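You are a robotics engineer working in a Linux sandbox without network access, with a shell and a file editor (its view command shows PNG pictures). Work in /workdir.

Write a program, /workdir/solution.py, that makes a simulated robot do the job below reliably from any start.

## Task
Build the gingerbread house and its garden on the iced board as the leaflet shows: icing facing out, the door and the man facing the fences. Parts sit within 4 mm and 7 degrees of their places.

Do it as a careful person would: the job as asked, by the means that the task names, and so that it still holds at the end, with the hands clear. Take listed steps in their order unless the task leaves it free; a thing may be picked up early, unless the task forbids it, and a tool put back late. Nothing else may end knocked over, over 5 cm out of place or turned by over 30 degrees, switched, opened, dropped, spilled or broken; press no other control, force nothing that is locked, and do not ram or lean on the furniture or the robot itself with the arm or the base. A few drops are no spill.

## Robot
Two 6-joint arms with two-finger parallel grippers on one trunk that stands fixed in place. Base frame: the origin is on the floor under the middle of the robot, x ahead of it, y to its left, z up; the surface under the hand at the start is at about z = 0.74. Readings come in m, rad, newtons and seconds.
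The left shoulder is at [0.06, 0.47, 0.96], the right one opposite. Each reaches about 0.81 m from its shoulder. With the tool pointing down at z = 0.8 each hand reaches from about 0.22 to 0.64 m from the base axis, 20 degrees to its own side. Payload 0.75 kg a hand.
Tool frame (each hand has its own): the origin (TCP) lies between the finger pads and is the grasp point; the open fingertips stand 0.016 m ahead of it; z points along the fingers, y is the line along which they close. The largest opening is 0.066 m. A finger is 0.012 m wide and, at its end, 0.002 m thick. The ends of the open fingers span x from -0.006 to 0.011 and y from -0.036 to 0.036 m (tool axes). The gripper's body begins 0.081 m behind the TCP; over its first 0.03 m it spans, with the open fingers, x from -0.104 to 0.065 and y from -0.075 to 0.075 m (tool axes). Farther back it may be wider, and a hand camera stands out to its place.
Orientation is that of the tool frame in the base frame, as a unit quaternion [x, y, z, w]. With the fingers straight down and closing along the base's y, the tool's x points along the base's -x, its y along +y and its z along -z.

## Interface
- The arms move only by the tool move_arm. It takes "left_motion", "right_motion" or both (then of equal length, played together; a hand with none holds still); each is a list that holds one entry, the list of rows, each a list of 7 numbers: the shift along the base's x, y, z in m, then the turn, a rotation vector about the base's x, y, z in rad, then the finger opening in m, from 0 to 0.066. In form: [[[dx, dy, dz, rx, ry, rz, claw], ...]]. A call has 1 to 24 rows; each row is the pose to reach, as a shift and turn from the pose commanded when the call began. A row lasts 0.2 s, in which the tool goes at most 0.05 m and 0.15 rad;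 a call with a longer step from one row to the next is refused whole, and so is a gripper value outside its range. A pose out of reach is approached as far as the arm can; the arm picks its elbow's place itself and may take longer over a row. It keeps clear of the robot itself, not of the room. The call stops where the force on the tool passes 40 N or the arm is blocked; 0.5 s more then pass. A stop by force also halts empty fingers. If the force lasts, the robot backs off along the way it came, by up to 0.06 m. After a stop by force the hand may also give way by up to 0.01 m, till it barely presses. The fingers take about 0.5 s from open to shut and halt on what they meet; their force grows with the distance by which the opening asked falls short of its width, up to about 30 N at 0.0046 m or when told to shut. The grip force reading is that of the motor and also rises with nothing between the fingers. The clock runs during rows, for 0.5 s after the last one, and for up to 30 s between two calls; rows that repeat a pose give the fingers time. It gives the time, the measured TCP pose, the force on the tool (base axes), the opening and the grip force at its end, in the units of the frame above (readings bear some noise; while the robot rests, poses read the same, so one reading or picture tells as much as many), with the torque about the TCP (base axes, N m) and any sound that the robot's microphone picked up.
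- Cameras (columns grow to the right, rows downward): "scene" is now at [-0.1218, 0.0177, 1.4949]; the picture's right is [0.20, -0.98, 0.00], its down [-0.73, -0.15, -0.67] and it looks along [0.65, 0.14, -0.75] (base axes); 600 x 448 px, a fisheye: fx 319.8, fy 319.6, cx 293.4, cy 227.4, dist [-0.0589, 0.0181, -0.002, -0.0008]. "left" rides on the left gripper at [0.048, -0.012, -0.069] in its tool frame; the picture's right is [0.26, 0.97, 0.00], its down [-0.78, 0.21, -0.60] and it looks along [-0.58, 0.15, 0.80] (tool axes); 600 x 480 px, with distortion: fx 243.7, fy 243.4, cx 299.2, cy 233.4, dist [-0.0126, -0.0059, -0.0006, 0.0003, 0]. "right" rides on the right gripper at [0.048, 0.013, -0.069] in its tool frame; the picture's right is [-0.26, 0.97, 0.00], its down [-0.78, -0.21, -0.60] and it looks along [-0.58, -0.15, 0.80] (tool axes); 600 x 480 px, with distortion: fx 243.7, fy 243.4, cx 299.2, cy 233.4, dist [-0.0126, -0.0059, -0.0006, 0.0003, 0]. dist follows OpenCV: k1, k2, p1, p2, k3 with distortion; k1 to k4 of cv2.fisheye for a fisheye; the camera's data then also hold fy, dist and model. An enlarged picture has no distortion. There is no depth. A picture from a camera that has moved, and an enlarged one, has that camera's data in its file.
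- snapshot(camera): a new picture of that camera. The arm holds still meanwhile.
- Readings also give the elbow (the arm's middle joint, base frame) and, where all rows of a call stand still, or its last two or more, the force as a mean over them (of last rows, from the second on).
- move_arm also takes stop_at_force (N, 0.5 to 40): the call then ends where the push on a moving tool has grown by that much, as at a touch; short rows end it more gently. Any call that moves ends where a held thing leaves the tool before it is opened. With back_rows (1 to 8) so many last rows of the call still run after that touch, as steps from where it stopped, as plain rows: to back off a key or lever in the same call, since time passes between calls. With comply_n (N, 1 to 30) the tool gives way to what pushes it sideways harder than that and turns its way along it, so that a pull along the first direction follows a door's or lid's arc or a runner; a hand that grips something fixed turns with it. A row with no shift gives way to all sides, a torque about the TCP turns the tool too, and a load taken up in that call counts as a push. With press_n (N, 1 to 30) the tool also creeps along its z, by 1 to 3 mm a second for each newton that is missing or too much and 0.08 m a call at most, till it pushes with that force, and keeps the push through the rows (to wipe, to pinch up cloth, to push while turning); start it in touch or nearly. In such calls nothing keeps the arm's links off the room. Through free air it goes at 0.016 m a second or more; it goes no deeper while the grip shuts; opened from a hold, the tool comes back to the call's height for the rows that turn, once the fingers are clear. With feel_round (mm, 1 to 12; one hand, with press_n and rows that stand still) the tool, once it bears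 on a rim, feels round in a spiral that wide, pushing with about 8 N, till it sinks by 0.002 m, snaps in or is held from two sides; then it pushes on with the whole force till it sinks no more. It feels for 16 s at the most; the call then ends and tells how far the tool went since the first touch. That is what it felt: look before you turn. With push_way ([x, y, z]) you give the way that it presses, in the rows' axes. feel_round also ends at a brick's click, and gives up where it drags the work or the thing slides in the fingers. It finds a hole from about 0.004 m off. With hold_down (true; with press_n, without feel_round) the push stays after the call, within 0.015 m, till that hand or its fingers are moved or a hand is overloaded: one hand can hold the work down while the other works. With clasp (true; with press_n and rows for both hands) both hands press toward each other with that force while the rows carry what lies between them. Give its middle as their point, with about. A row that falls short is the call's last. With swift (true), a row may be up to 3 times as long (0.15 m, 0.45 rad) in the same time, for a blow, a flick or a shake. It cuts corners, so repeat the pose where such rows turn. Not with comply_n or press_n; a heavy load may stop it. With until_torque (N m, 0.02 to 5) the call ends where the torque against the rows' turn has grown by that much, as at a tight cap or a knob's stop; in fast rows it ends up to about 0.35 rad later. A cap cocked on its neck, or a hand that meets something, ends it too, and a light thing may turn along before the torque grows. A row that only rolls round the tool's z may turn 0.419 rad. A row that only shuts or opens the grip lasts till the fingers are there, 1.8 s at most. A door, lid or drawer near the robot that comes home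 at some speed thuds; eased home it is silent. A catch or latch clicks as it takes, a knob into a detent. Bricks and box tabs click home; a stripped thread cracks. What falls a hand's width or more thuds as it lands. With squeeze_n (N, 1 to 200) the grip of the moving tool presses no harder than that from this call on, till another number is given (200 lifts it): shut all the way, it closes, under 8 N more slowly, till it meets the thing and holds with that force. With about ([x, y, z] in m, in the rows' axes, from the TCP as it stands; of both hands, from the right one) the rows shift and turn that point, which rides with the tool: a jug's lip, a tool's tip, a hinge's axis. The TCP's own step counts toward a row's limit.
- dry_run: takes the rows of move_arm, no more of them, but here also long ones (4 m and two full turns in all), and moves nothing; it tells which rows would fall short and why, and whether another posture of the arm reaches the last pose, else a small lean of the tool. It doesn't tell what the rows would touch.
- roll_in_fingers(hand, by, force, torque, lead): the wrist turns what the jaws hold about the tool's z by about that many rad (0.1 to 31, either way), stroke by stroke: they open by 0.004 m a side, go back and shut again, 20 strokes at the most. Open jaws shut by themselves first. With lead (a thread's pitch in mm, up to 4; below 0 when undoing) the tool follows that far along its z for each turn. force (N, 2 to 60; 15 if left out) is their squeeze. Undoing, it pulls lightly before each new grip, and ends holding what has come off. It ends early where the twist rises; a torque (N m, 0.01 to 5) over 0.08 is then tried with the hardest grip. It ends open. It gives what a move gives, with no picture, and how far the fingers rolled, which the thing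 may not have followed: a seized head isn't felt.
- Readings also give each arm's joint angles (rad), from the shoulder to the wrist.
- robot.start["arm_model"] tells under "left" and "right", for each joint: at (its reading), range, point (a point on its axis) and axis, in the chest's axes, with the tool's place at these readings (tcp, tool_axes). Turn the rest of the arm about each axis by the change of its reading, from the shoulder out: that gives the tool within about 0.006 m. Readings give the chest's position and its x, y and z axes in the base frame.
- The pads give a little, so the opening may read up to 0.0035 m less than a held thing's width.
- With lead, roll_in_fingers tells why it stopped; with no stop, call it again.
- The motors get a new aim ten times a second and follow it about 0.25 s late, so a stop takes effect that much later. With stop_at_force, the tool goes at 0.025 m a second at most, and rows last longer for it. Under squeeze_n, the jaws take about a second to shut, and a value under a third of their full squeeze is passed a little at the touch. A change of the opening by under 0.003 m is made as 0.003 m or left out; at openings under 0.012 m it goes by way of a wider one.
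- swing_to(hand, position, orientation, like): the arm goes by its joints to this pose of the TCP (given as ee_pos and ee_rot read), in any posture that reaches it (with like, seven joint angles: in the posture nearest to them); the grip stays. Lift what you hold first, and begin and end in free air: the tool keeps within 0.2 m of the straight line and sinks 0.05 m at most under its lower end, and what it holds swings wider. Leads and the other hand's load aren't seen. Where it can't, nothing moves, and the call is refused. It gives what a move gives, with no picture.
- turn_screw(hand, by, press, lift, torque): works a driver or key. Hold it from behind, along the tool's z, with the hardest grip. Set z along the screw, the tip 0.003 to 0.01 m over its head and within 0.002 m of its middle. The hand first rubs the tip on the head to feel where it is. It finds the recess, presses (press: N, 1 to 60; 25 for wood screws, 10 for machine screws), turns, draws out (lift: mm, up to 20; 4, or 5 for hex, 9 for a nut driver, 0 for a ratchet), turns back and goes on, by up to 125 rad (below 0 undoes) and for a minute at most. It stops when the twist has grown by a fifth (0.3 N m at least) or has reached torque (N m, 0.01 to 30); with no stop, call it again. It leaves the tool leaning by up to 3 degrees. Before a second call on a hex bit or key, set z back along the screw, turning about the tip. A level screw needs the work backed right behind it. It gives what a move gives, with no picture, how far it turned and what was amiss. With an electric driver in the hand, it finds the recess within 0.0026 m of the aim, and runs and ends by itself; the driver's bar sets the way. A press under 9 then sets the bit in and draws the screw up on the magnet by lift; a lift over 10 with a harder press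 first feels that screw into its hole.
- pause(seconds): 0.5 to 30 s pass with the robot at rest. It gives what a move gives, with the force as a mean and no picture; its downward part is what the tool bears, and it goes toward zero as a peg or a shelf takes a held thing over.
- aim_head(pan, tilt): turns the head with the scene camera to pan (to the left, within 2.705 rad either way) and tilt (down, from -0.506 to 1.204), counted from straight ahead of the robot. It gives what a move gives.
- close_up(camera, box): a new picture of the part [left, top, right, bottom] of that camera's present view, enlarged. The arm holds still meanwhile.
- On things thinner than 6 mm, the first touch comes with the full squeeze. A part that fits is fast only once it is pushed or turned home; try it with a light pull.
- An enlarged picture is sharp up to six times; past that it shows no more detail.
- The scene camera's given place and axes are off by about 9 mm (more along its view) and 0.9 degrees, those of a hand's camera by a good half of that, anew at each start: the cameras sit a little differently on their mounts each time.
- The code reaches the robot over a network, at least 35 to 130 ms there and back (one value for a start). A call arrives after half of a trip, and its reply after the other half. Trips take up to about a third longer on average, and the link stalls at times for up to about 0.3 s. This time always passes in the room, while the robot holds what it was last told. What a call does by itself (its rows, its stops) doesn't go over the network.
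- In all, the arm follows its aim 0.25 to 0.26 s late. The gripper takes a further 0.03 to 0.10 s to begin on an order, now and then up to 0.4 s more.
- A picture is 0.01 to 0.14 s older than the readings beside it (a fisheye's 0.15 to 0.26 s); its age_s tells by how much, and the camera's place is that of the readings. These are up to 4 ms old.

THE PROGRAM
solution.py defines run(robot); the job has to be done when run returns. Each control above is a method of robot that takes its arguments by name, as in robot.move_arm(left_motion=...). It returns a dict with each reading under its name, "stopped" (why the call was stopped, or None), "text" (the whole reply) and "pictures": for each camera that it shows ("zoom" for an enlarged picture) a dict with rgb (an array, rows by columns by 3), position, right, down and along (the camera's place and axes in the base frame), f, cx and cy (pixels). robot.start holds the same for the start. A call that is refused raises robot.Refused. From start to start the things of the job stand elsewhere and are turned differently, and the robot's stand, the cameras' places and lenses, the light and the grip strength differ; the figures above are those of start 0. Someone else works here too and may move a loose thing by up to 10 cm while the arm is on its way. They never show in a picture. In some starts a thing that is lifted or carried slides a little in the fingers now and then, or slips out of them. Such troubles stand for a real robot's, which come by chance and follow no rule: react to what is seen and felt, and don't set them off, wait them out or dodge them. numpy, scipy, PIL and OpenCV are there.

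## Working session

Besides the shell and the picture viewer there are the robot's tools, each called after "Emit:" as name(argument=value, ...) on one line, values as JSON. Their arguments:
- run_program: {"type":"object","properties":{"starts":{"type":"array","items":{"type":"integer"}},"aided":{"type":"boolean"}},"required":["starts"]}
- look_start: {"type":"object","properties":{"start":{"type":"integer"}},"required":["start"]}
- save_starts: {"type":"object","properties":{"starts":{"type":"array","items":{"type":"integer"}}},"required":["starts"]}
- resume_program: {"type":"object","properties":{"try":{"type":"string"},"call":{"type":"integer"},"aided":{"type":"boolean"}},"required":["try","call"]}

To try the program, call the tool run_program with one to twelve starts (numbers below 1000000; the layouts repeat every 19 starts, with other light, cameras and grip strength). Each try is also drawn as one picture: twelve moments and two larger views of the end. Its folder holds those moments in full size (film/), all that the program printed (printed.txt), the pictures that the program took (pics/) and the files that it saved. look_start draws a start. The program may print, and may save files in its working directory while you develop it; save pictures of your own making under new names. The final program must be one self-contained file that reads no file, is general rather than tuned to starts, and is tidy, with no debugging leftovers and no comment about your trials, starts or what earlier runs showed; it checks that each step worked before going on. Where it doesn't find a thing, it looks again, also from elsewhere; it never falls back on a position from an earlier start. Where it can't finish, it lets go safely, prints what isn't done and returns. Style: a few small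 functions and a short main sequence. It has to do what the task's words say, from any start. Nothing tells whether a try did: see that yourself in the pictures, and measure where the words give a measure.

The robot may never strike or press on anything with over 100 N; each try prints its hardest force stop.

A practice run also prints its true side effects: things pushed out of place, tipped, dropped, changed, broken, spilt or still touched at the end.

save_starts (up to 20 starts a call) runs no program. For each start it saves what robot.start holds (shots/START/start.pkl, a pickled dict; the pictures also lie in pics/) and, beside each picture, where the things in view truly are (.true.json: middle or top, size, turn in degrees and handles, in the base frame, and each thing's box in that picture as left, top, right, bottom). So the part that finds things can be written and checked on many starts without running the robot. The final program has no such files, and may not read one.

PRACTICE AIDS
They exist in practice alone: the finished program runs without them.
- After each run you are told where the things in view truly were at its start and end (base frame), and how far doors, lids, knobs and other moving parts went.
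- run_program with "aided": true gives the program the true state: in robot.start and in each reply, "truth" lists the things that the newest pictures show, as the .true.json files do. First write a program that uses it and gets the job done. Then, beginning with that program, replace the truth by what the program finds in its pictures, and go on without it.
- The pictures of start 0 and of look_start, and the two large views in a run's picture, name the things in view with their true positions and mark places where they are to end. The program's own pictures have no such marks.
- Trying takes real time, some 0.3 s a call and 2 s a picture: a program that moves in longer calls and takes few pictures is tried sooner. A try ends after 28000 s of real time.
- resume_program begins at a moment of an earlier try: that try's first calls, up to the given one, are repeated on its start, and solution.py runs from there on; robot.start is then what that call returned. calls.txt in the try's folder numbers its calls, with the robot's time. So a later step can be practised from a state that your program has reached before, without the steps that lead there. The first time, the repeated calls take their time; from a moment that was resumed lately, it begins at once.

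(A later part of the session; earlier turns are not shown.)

View /workdir/pics/m.png

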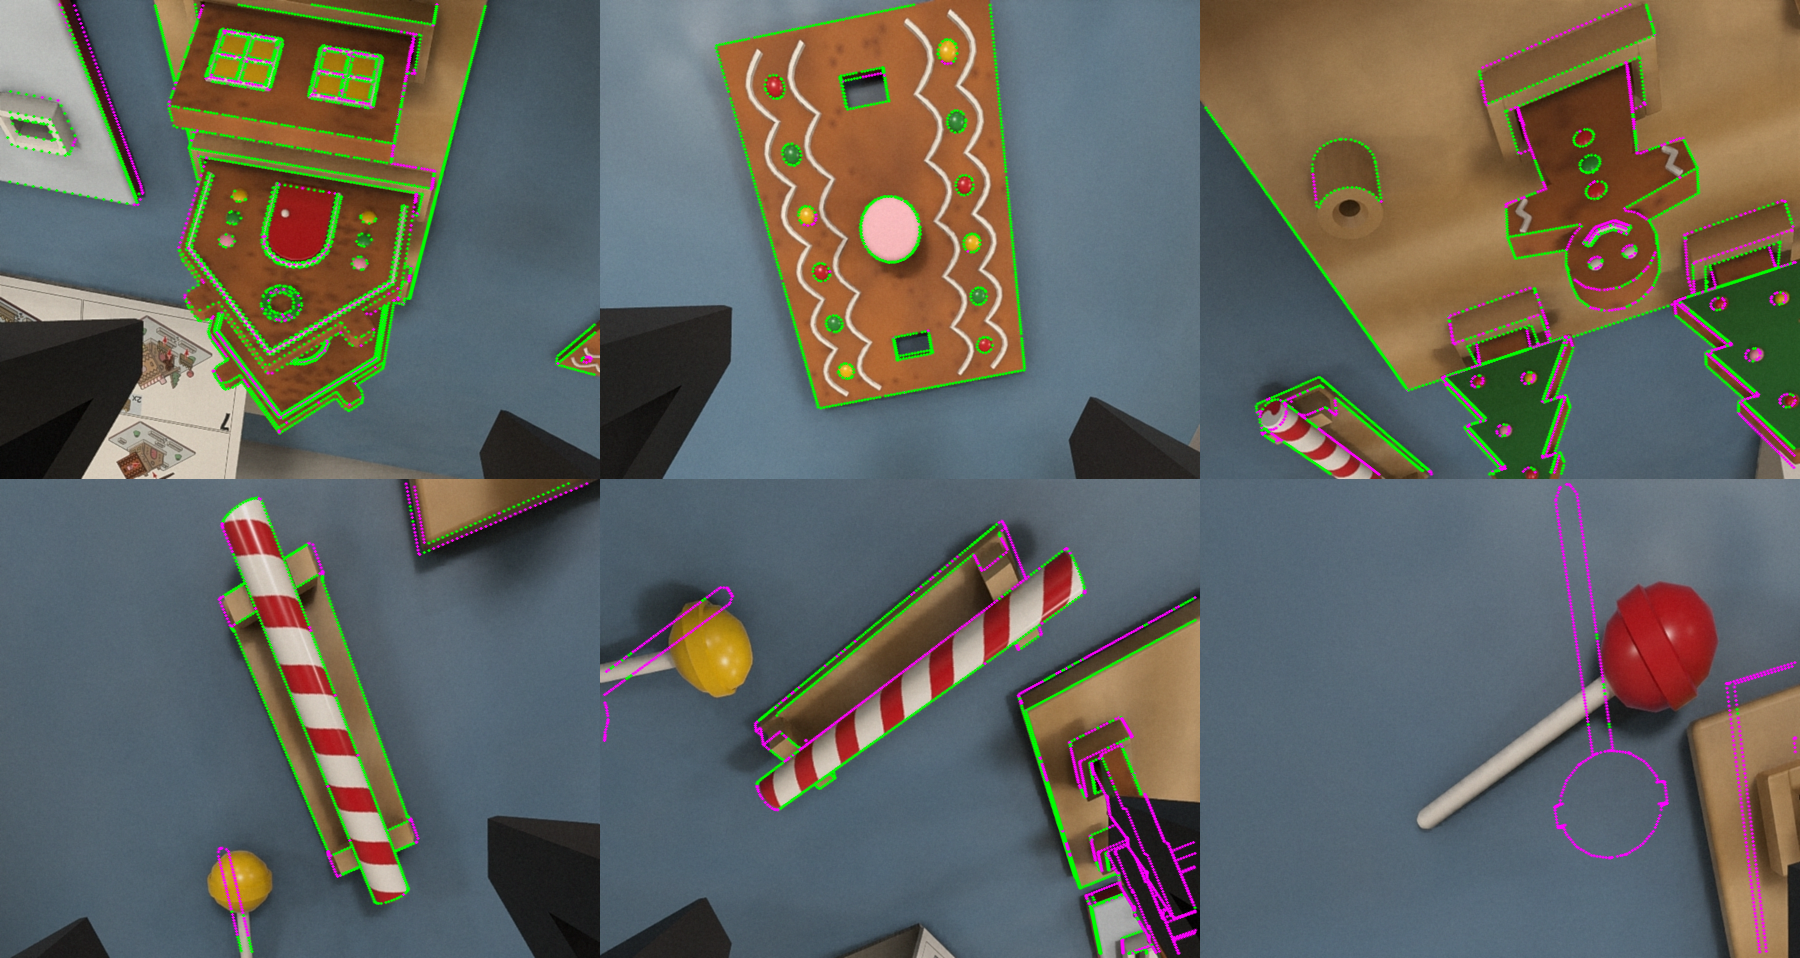

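```bash
cd /workdir; ls -la . dev runs | head -100; wc -l dev/*.py
```

```text
.:
total 80
drwxr-xr-x  7 agent agent  4096 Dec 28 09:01 .
drwxr-xr-x 22 root  root   4096 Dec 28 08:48 ..
drwxr-xr-x  2 agent agent  4096 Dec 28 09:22 dev
-rw-r--r--  1 agent agent   727 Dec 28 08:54 lay.py
-rw-r--r--  1 agent agent 33130 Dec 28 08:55 lay.txt
-rw-r--r--  1 agent agent   628 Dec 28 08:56 mont.py
drwxr-xr-x  2 agent agent  4096 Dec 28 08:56 pics
drwxr-xr-x 17 agent agent  4096 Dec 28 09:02 runs
drwxr-xr-x 21 agent agent  4096 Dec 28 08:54 shots
-rw-r--r--  1 agent agent  7359 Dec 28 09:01 solution.py
drwxr-xr-x  3 agent agent  4096 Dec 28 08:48 start0

dev:
total 47364
drwxr-xr-x 2 agent agent     4096 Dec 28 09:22 .
drwxr-xr-x 7 agent agent     4096 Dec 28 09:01 ..
-rw-r--r-- 1 agent agent     4452 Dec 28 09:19 ba.py
-rw-r--r-- 1 agent agent     7305 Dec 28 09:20 ba2.pkl
-rw-r--r-- 1 agent agent 23762972 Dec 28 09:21 ba4.pkl
-rw-r--r-- 1 agent agent 24632943 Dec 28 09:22 ba5.pkl
-rw-r--r-- 1 agent agent     4917 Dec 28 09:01 base0.py
-rw-r--r-- 1 agent agent      979 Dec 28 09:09 devlib.py
-rw-r--r-- 1 agent agent     2442 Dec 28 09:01 e1.py
-rw-r--r-- 1 agent agent     8145 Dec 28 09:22 models0.py
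-rw-r--r-- 1 agent agent     1901 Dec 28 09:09 p1_geo.py
-rw-r--r-- 1 agent agent     4862 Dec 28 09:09 p2_solid.py
-rw-r--r-- 1 agent agent    10366 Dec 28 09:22 p4_eye.py
-rw-r--r-- 1 agent agent     1172 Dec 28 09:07 rect.py
-rw-r--r-- 1 agent agent      863 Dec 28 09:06 show.py
-rw-r--r-- 1 agent agent      685 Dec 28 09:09 t1.py
-rw-r--r-- 1 agent agent      680 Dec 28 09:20 t2.py
-rw-r--r-- 1 agent agent      790 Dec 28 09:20 t3.py
-rw-r--r-- 1 agent agent     2144 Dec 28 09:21 t4.py
-rw-r--r-- 1 agent agent     1697 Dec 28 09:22 t5.py

runs:
total 68
drwxr-xr-x 17 agent agent 4096 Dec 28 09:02 .
drwxr-xr-x  7 agent agent 4096 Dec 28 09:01 ..
drwxr-xr-x  3 agent agent 4096 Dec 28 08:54 002_start1
drwxr-xr-x  4 agent agent 4096 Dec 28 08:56 003_start0
drwxr-xr-x  4 agent agent 4096 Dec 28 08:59 004_start19
drwxr-xr-x  4 agent agent 4096 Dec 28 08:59 004_start20
drwxr-xr-x  4 agent agent 4096 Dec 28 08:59 004_start21
drwxr-xr-x  4 agent agent 4096 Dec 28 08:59 004_start22
drwxr-xr-x  4 agent agent 4096 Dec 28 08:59 004_start23
drwxr-xr-x  4 agent agent 4096 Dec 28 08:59 004_start24
drwxr-xr-x  4 agent agent 4096 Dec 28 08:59 004_start25
drwxr-xr-x  4 agent agent 4096 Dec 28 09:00 004_start26
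drwxr-xr-x  4 agent agent 4096 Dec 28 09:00 004_start27
drwxr-xr-x  4 agent agent 4096 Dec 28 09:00 004_start28
drwxr-xr-x  4 agent agent 4096 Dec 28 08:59 004_start29
drwxr-xr-x  4 agent agent 4096 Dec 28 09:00 004_start30
drwxr-xr-x  4 agent agent 4096 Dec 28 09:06 005_start18
   72 dev/ba.py
   92 dev/base0.py
   19 dev/devlib.py
   51 dev/e1.py
   94 dev/models0.py
   80 dev/p1_geo.py
   91 dev/p2_solid.py
  181 dev/p4_eye.py
   16 dev/rect.py
   13 dev/show.py
   13 dev/t1.py
   12 dev/t2.py
   13 dev/t3.py
   31 dev/t4.py
   24 dev/t5.py
  802 total
```

```bash
cd /workdir/dev; cat p1_geo.py p2_solid.py p4_eye.py
```

```text
import itertools

import cv2
import numpy as np
from scipy.spatial import ConvexHull
from scipy.spatial.transform import Rotation

MM, DEG = 0.001, np.pi / 180
X, Y, Z = np.eye(3)
TABLE = 0.74


# ---------------------------------------------------------------- poses (4 x 4) and twists (shift, turn)

def unit(v):
    return np.asarray(v, float) / max(np.linalg.norm(v), 1e-12)


def rot(v):
    return cv2.Rodrigues(np.asarray(v, float))[0]


def rotvec(R):
    return Rotation.from_matrix(R).as_rotvec()


def pose(p=(0, 0, 0), R=np.eye(3)):
    T = np.eye(4)
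    T[:3, :3], T[:3, 3] = R, p
    return T


def inv(T):
    return pose(-T[:3, :3].T @ T[:3, 3], T[:3, :3].T)


def apply(T, points):
    return np.asarray(points) @ T[:3, :3].T + T[:3, 3]


def axes(z, y):
    """The axes with this z, and with y as near to this y as can be."""
    z = unit(z)
    y = unit(np.asarray(y) - z * np.dot(y, z))
    return np.column_stack([np.cross(y, z), y, z])


def nudge(twist):
    return pose(twist[:3], rot(twist[3:6]))


def twist_of(T):
    return np.r_[T[:3, 3], rotvec(T[:3, :3])]


def adjoint(T):
    """Carries a twist from the frame T into the frame that T is given in."""
    R = T[:3, :3]
    return np.block([[R, np.cross(T[:3, 3], R.T).T], [np.zeros((3, 3)), R]])


def shifted(T, d):
    return pose(T[:3, 3] + d, T[:3, :3])


def apart(A, B):
    """Distance and angle between two poses."""
    return np.linalg.norm(A[:3, 3] - B[:3, 3]), np.linalg.norm(rotvec(A[:3, :3] @ B[:3, :3].T))


def blend(A, B, t):
    turn = rotvec(B[:3, :3] @ A[:3, :3].T)
    return pose(A[:3, 3] + t * (B[:3, 3] - A[:3, 3]), rot(t * turn) @ A[:3, :3])


def spans(starts, counts):
    """The index ranges starts[i] .. starts[i] + counts[i] in one array, and where each begins in it."""
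    first = np.cumsum(counts) - counts
    return np.repeat(starts - first, counts) + np.arange(counts.sum()), first


# ---------------------------------------------------------------- solids made of coloured convex pieces

class Solid:
    def __init__(self, pieces):
        """pieces: pairs of corner points in mm and a colour."""
        planes, edges, corners = [], [], []
        for points, _ in pieces:
            hull = ConvexHull(np.asarray(points, float) * MM)
            base = sum(map(len, corners))
            corners.append(hull.points)
            planes.append(hull.equations[np.unique(hull.equations.round(6), axis=0, return_index=True)[1]])
            for i, k in itertools.product(range(len(hull.simplices)), range(3)):
                j = hull.neighbors[i, k]
                if i < j and hull.equations[i, :3] @ hull.equations[j, :3] < 0.9999:
                    edges.append((np.delete(hull.simplices[i], k) + base, hull.equations[[i, j]]))
        self.corners, self.planes = np.vstack(corners), np.vstack(planes)
        self.counts = np.array([len(p) for p in planes])
        self.starts = np.cumsum(self.counts) - self.counts
        self.colours = np.array([colour for _, colour in pieces], float)
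        self.ends, self.faces = (np.array(v) for v in zip(*edges))
        self.low, self.high = (np.array([f(c, 0) for c in corners]) for f in (np.min, np.max))
        self.box = np.array(list(itertools.product(*zip(self.low.min(0), self.high.max(0)))))
        self.centre = self.box.mean(0)
        self.radius = np.linalg.norm(self.corners - self.centre, axis=1).max()

    def cast(self, eye, rays):
        """For rays from the eye: how far along them the solid is hit, and the normal and colour there."""
        depth, normal, colour = np.full(len(rays), np.inf), np.zeros(rays.shape), np.zeros(rays.shape)
        near = np.flatnonzero(np.linalg.norm(np.cross(rays, self.centre - eye), axis=1)
                              < self.radius * np.linalg.norm(rays, axis=1))
        enter, leave = 0, np.inf
        for k in range(3):
            a, b = (np.outer(1 / (rays[near, k] + 1e-12), v[:, k] - eye[k]) for v in (self.low, self.high))
            enter, leave = np.maximum(enter, np.minimum(a, b)), np.minimum(leave, np.maximum(a, b))
        ray, piece = np.nonzero(enter <= leave)
        if not len(ray):
            return depth, normal, colour
        ray, counts = near[ray], self.counts[piece]
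        index, first = spans(self.starts[piece], counts)
        planes = self.planes[index]
        slope = np.einsum('ij,ij->i', planes[:, :3], np.repeat(rays[ray], counts, 0)) + 1e-12
        t = -(planes[:, :3] @ eye + planes[:, 3]) / slope
        enter = np.maximum.reduceat(np.where(slope < 0, t, -np.inf), first)
        leave = np.minimum.reduceat(np.where(slope > 0, t, np.inf), first)
        face = np.maximum.reduceat(np.where(t == np.repeat(enter, counts), index, 0), first)
        hits = np.flatnonzero((enter < leave) & (enter > 0))
        hits = hits[np.argsort(-enter[hits])]
        depth[ray[hits]], normal[ray[hits]] = enter[hits], self.planes[face[hits], :3]
        colour[ray[hits]] = self.colours[piece[hits]]
        return depth, normal, colour

    def lines(self, eye):
        """The edges that can show from the eye: outlines of the pieces, and creases that face it."""
        facing = self.faces[:, :, :3] @ eye + self.faces[:, :, 3] > 0
        crease = np.einsum('ij,ij->i', self.faces[:, 0, :3], self.faces[:, 1, :3]) < 0.85
        return self.ends[(facing[:, 0] != facing[:, 1]) | (facing[:, 0] & crease)]

    def distance(self, points, within):
        """A lower bound of each point's distance from the solid, worked out up to `within`."""
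        result = np.full(len(points), float(within))
        near = np.flatnonzero(np.all((points > self.box[0] - within) & (points < self.box[-1] + within), 1))
        if len(near):
            p = points[near, None]
            boxed = np.linalg.norm(np.maximum(0, np.maximum(self.low - p, p - self.high)), axis=2)
            sided = np.maximum.reduceat(p[:, 0] @ self.planes[:, :3].T + self.planes[:, 3], self.starts, axis=1)
            result[near] = np.where(boxed > 0, np.maximum(boxed, sided), sided).min(1).clip(max=within)
        return result


def box(x0, x1, y0, y1, z0, z1):
    return np.array(list(itertools.product((x0, x1), (y0, y1), (z0, z1))), float)


def slab(outline, y0=-4, y1=4):
    """A convex outline (x, z), drawn out along y."""
    return np.array([(x, y, z) for x, z in outline for y in (y0, y1)], float)


def circle(x, y, r, n=16):
    return [(x + r * np.cos(a), y + r * np.sin(a)) for a in np.arange(n) * 2 * np.pi / n]


def lathe(x, y, profile, n=20):
    """A convex profile (radius, z), turned about the upright through x, y."""
    return np.array([(*p, z) for r, z in profile for p in circle(x, y, r, n)])


def mirrored(points):
    return [np.asarray(points, float) * (side, 1, 1) for side in (1, -1)]


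# ---------------------------------------------------------------- matching solids to a picture

class View:
    """An undistorted picture and the things (name: solid, pose) that are expected in it."""

    def __init__(self, picture, T, things, lens=0.0):
        self.T, self.things = T, things
        self.f, self.c = picture['f'] * (1 + lens), np.array([picture['cx'], picture['cy']])
        self.image = picture['rgb'].astype(np.float32)
        self.size = np.array(self.image.shape[1::-1])
        self.blurred, self.gain, self.stripes = {}, np.ones(3), False

    def project(self, points):
        return points[..., :2] / np.maximum(points[..., 2:], 1e-3) * self.f + self.c

    def rays(self, pixels):
        return np.column_stack([(pixels - self.c) / self.f, np.ones(len(pixels))]) @ self.T[:3, :3].T

    def read(self, pixels, blur):
        """The picture's colours at these pixels, free of the camera's colour cast."""
        if blur not in self.blurred:
            self.blurred[blur] = cv2.GaussianBlur(self.image, (0, 0), blur)
        flat = pixels.reshape(len(pixels), -1, 2).astype(np.float32)
        found = cv2.remap(self.blurred[blur], flat, None, cv2.INTER_LINEAR, borderMode=cv2.BORDER_REPLICATE)
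        found = found.reshape(*pixels.shape[:-1], 3) / self.gain.astype(np.float32)
        if self.stripes:  # red counts as white
            found[..., 1:] += np.clip(found @ np.float32([1, -3, 2]), 0, np.maximum(found[..., 0] - found[..., 1], 0))[..., None]
        return found

    def expect(self, pixels):
        """The depth, shaded colour and thing's number that the solids give at these pixels."""
        rays = self.rays(pixels)
        depth, colour, which = np.full(len(rays), 9.0), np.tile(np.array(WALL, float), (len(rays), 1)), np.full(len(rays), -1)
        for k, (solid, T) in enumerate(self.things.values()):
            d, normal, c = solid.cast(apply(inv(T), self.T[:3, 3]), rays @ T[:3, :3])
            hit = d < depth
            depth[hit], which[hit] = d[hit], k
            colour[hit] = c[hit] * (0.65 + 0.7 * (normal[hit] @ T[2, :3]).clip(-0.2, 0.5))[:, None]
        return depth, colour, which

    def balance(self):
        """Finds the camera's brightness and colour cast from the things that fill the picture."""
        pixels = np.stack(np.meshgrid(*(np.arange(8, n, 16.0) for n in self.size)), -1).reshape(-1, 2)
        _, colour, which = self.expect(pixels)
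        self.gain, self.stripes = np.ones(3), False
        seen = self.read(pixels, 1.5)
        ratio = np.log((seen + 1) / (colour + 1))[(which >= 0) & (colour.max(1) > 70) & (seen.max(1) > 55)]
        if len(ratio) > 50:
            self.gain = np.exp(np.median(ratio - ratio[:, 1:2], 0) + np.median(ratio[:, 1]))

    def marks(self, name, T, most=450):
        """Points on the visible edges of a thing at the pose T, with the edges' normals and both sides' colours."""
        solid = self.things[name][0]
        self.things[name], self.stripes = (solid, T), name.startswith('candy')
        local = inv(self.T) @ T
        ends = solid.lines(inv(local)[:3, 3])
        a, b = (apply(local, solid.corners[ends[:, k]]) for k in (0, 1))
        length = np.linalg.norm(b - a, axis=1) * self.f / np.maximum(np.minimum(a[:, 2], b[:, 2]), 0.05)
        total = np.cumsum(length)
        at = np.arange(1, total[-1], max(3.0, total[-1] / 6000))
        edge = np.searchsorted(total, at)
        part = (1 - (total[edge] - at) / length[edge])[:, None]
        points = a[edge] + part * (b - a)[edge]
        pixels = self.project(points)
        along = self.project(points + 1e-3 * (b - a)[edge]) - pixels
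        normals = along[:, ::-1] * (1, -1) / (np.linalg.norm(along, axis=1, keepdims=True) + 1e-12)
        keep = np.flatnonzero((points[:, 2] > 0.02) & np.all((pixels > 4) & (pixels < self.size - 5), 1))
        keep = keep[::len(keep) // (4 * most) + 1]
        keep = keep[self.expect(pixels[keep])[0] > points[keep, 2] - 0.4 * MM]
        sides = np.stack([self.expect(pixels[keep] + s * normals[keep])[1] for s in (-1.2, 1.2)], 1)
        strong = np.flatnonzero(np.linalg.norm(sides[:, 1] - sides[:, 0], axis=1) > 35)
        strong = strong[np.linspace(0, len(strong) - 1, min(most, len(strong))).astype(int)]
        keep = keep[strong]
        self.source = ends[edge[keep]], part[keep]
        return apply(inv(local), points[keep]), normals[keep], sides[strong]

    def motion(self, points, T):
        """Where the points of a thing at T show, and how they move with a twist of the thing and with the lens."""
        local = inv(self.T) @ T
        p = apply(local, points)
        pixels = self.project(p)
        flow = (local[:2, :3] - (p[:, :2] / p[:, 2:])[:, :, None] * local[2, :3]) * (self.f / p[:, 2])[:, None, None]
        return pixels, np.concatenate([flow, np.cross(points[:, None], flow), (pixels - self.c)[:, :, None]], 2)

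    def likeness(self, pixels, normals, sides, blur):
        """For each mark (rows) at each of its trial pixels (columns): the step in colour, and its worth from 0 to 1."""
        reach = (1.0 + blur) * normals[:, None]
        before, after = self.read(pixels - reach, blur), self.read(pixels + reach, blur)
        wanted = (sides[:, 1] - sides[:, 0]).astype(np.float32)
        size = np.linalg.norm(wanted, axis=1)
        step = ((after - before) @ (wanted / size[:, None])[:, :, None])[..., 0]
        miss = sum(tint_miss(seen, sides[:, k], sides[:, 1 - k]) for k, seen in enumerate((before, after)))
        return step, np.clip(step / (0.45 * size[:, None]), 0, 1) * np.exp(-miss)


def tint(colours):
    """Hue and saturation in two numbers that hardly change with shade."""
    c = np.asarray(colours, np.float32) + np.float32(12)
    total = c[..., 0] + c[..., 1] + c[..., 2]
    return (c[..., 0] - c[..., 1]) / total, (c[..., 1] - c[..., 2]) / total


def tint_miss(seen, own, other):
    """How ill colours fit one side of an edge, where they may be mixed with some of the other side's."""
    (a, b), (a0, b0), (a1, b1) = tint(seen), tint(own[:, None]), tint((0.6 * own + 0.4 * other)[:, None])
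    da, db = a1 - a0, b1 - b0
    t = np.clip(((a - a0) * da + (b - b0) * db) / (da * da + db * db + 1e-6), -0.3, 1)
    return ((a - a0 - t * da) ** 2 + (b - b0 - t * db) ** 2) / (2 * 0.07 ** 2)


def rough_fit(view, name, T, prior):
    """Slides a thing's outline over the picture as far as the prior allows, coarse to fine; returns the best twist."""
    points, normals, sides = view.marks(name, T, 160)
    if len(points) < 15:
        return np.zeros(7)
    pixels, flow = view.motion(points, T)
    root = np.linalg.cholesky(prior + 1e-14 * np.eye(7))
    _, spread, modes = np.linalg.svd((flow @ root).reshape(-1, 7) / np.sqrt(len(points)), full_matrices=False)
    moves = (flow @ root @ modes.T).astype(np.float32)

    def search(start, pair, reach, blur):
        steps = [np.arange(-(n := int(min(reach, 3.3 * s) / (1.3 * blur))), n + 1) * 1.3 * blur / s if k in pair else [0]
                 for k, s in enumerate(spread)]
        trials = start + np.array(list(itertools.product(*steps)))
        worth = view.likeness(pixels[:, None] + (moves @ trials.T).transpose(0, 2, 1), normals, sides, blur)[1].mean(0)
        return trials, worth * (1 - 0.012 * (trials ** 2).sum(1))

    coarse = int(np.clip(spread[0] / 5, 1, 8))
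    trials, worth = search(np.zeros(7), (0, 1), 30 * coarse, coarse)
    rivals = []
    while len(rivals) < 4 and worth.max() > 0 and spread[0] > 1:
        best = trials[worth.argmax()]
        worth[np.linalg.norm((trials - best) * spread, axis=1) < 4 * coarse] = 0
        for blur in sorted({coarse, (coarse + 1) // 2, (coarse + 3) // 4, 1}, reverse=True):
            for pair in (2, 3), (4, 5), (0, 1):
                near, value = search(best, pair, (6 if blur == coarse else 4) * blur, blur)
                best = near[value.argmax()]
        rivals.append((value.max(), tuple(best)))
    return root @ modes.T @ max(rivals)[1] if rivals else np.zeros(7)


def edge_offsets(view, pixels, normals, sides, reach):
    """Each mark's three likeliest edges along its normal: their offsets in pixels and their worth."""
    t = np.arange(-reach - 1, reach + 2.0)
    step, worth = view.likeness(pixels[:, None] + t[:, None] * normals[:, None], normals, sides, 0.6)
    left, mid, right = step[:, :-2], step[:, 1:-1], step[:, 2:]
    worth = np.where((mid > left) & (mid >= right) & (mid > 9), worth[:, 1:-1], 0)
    offsets = t[1:-1] + np.clip(0.5 * (left - right) / np.minimum(left - 2 * mid + right, -1e-6), -0.5, 0.5)
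    order = np.argsort(-worth, axis=1)[:, :3]
    return np.take_along_axis(offsets, order, 1), np.take_along_axis(worth, order, 1)


def fit(view, name, T, prior):
    """Fits a thing to the picture. Returns its twist (and the lens error), the information that the picture
    holds about it, the share of its marks that were found, and the number of marks."""
    x = rough_fit(view, name, T, prior)
    stiffness = np.linalg.inv(prior + 1e-14 * np.eye(7))
    information, share, points = np.zeros((7, 7)), 0.0, ()
    for reach, widths in (8, (4, 3, 2, 1.5)), (4, (1.5, 1, 0.8)), (3, (0.8, 0.7)):
        if reach > 3:
            points, normals, sides = view.marks(name, T @ nudge(x))
        if len(points) < 15:
            return x, np.zeros((7, 7)), 0.0, len(points)
        pixels, flow = view.motion(points, T @ nudge(x))
        offsets, worth = edge_offsets(view, pixels + x[6] * flow[:, :, 6], normals, sides, reach)
        J, change = np.einsum('ij,ijk->ik', normals, flow), np.zeros(7)
        for width in np.repeat(widths, 2):
            miss = offsets - (J @ change)[:, None]
            weight = worth / (1 + (miss / width) ** 2) ** 2
            pick = np.arange(len(J)), weight.argmax(1)
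            weighted = J.T * weight[pick] / (1.0 * max(1, width)) ** 2
            information = weighted @ J
            change = np.linalg.solve(information + stiffness, weighted @ offsets[pick] - stiffness @ x)
        x = np.r_[twist_of(nudge(x) @ nudge(change)), x[6] + change[6]]
        found = (np.abs(miss[pick]) < 1.3) & (worth[pick] > 0.15)
        share = found.mean()
    view.things[name] = view.things[name][0], T @ nudge(x)
    view.last = points, normals, offsets[pick] - J @ change, weight[pick], found, sides
    return x, information, share, len(points)
```

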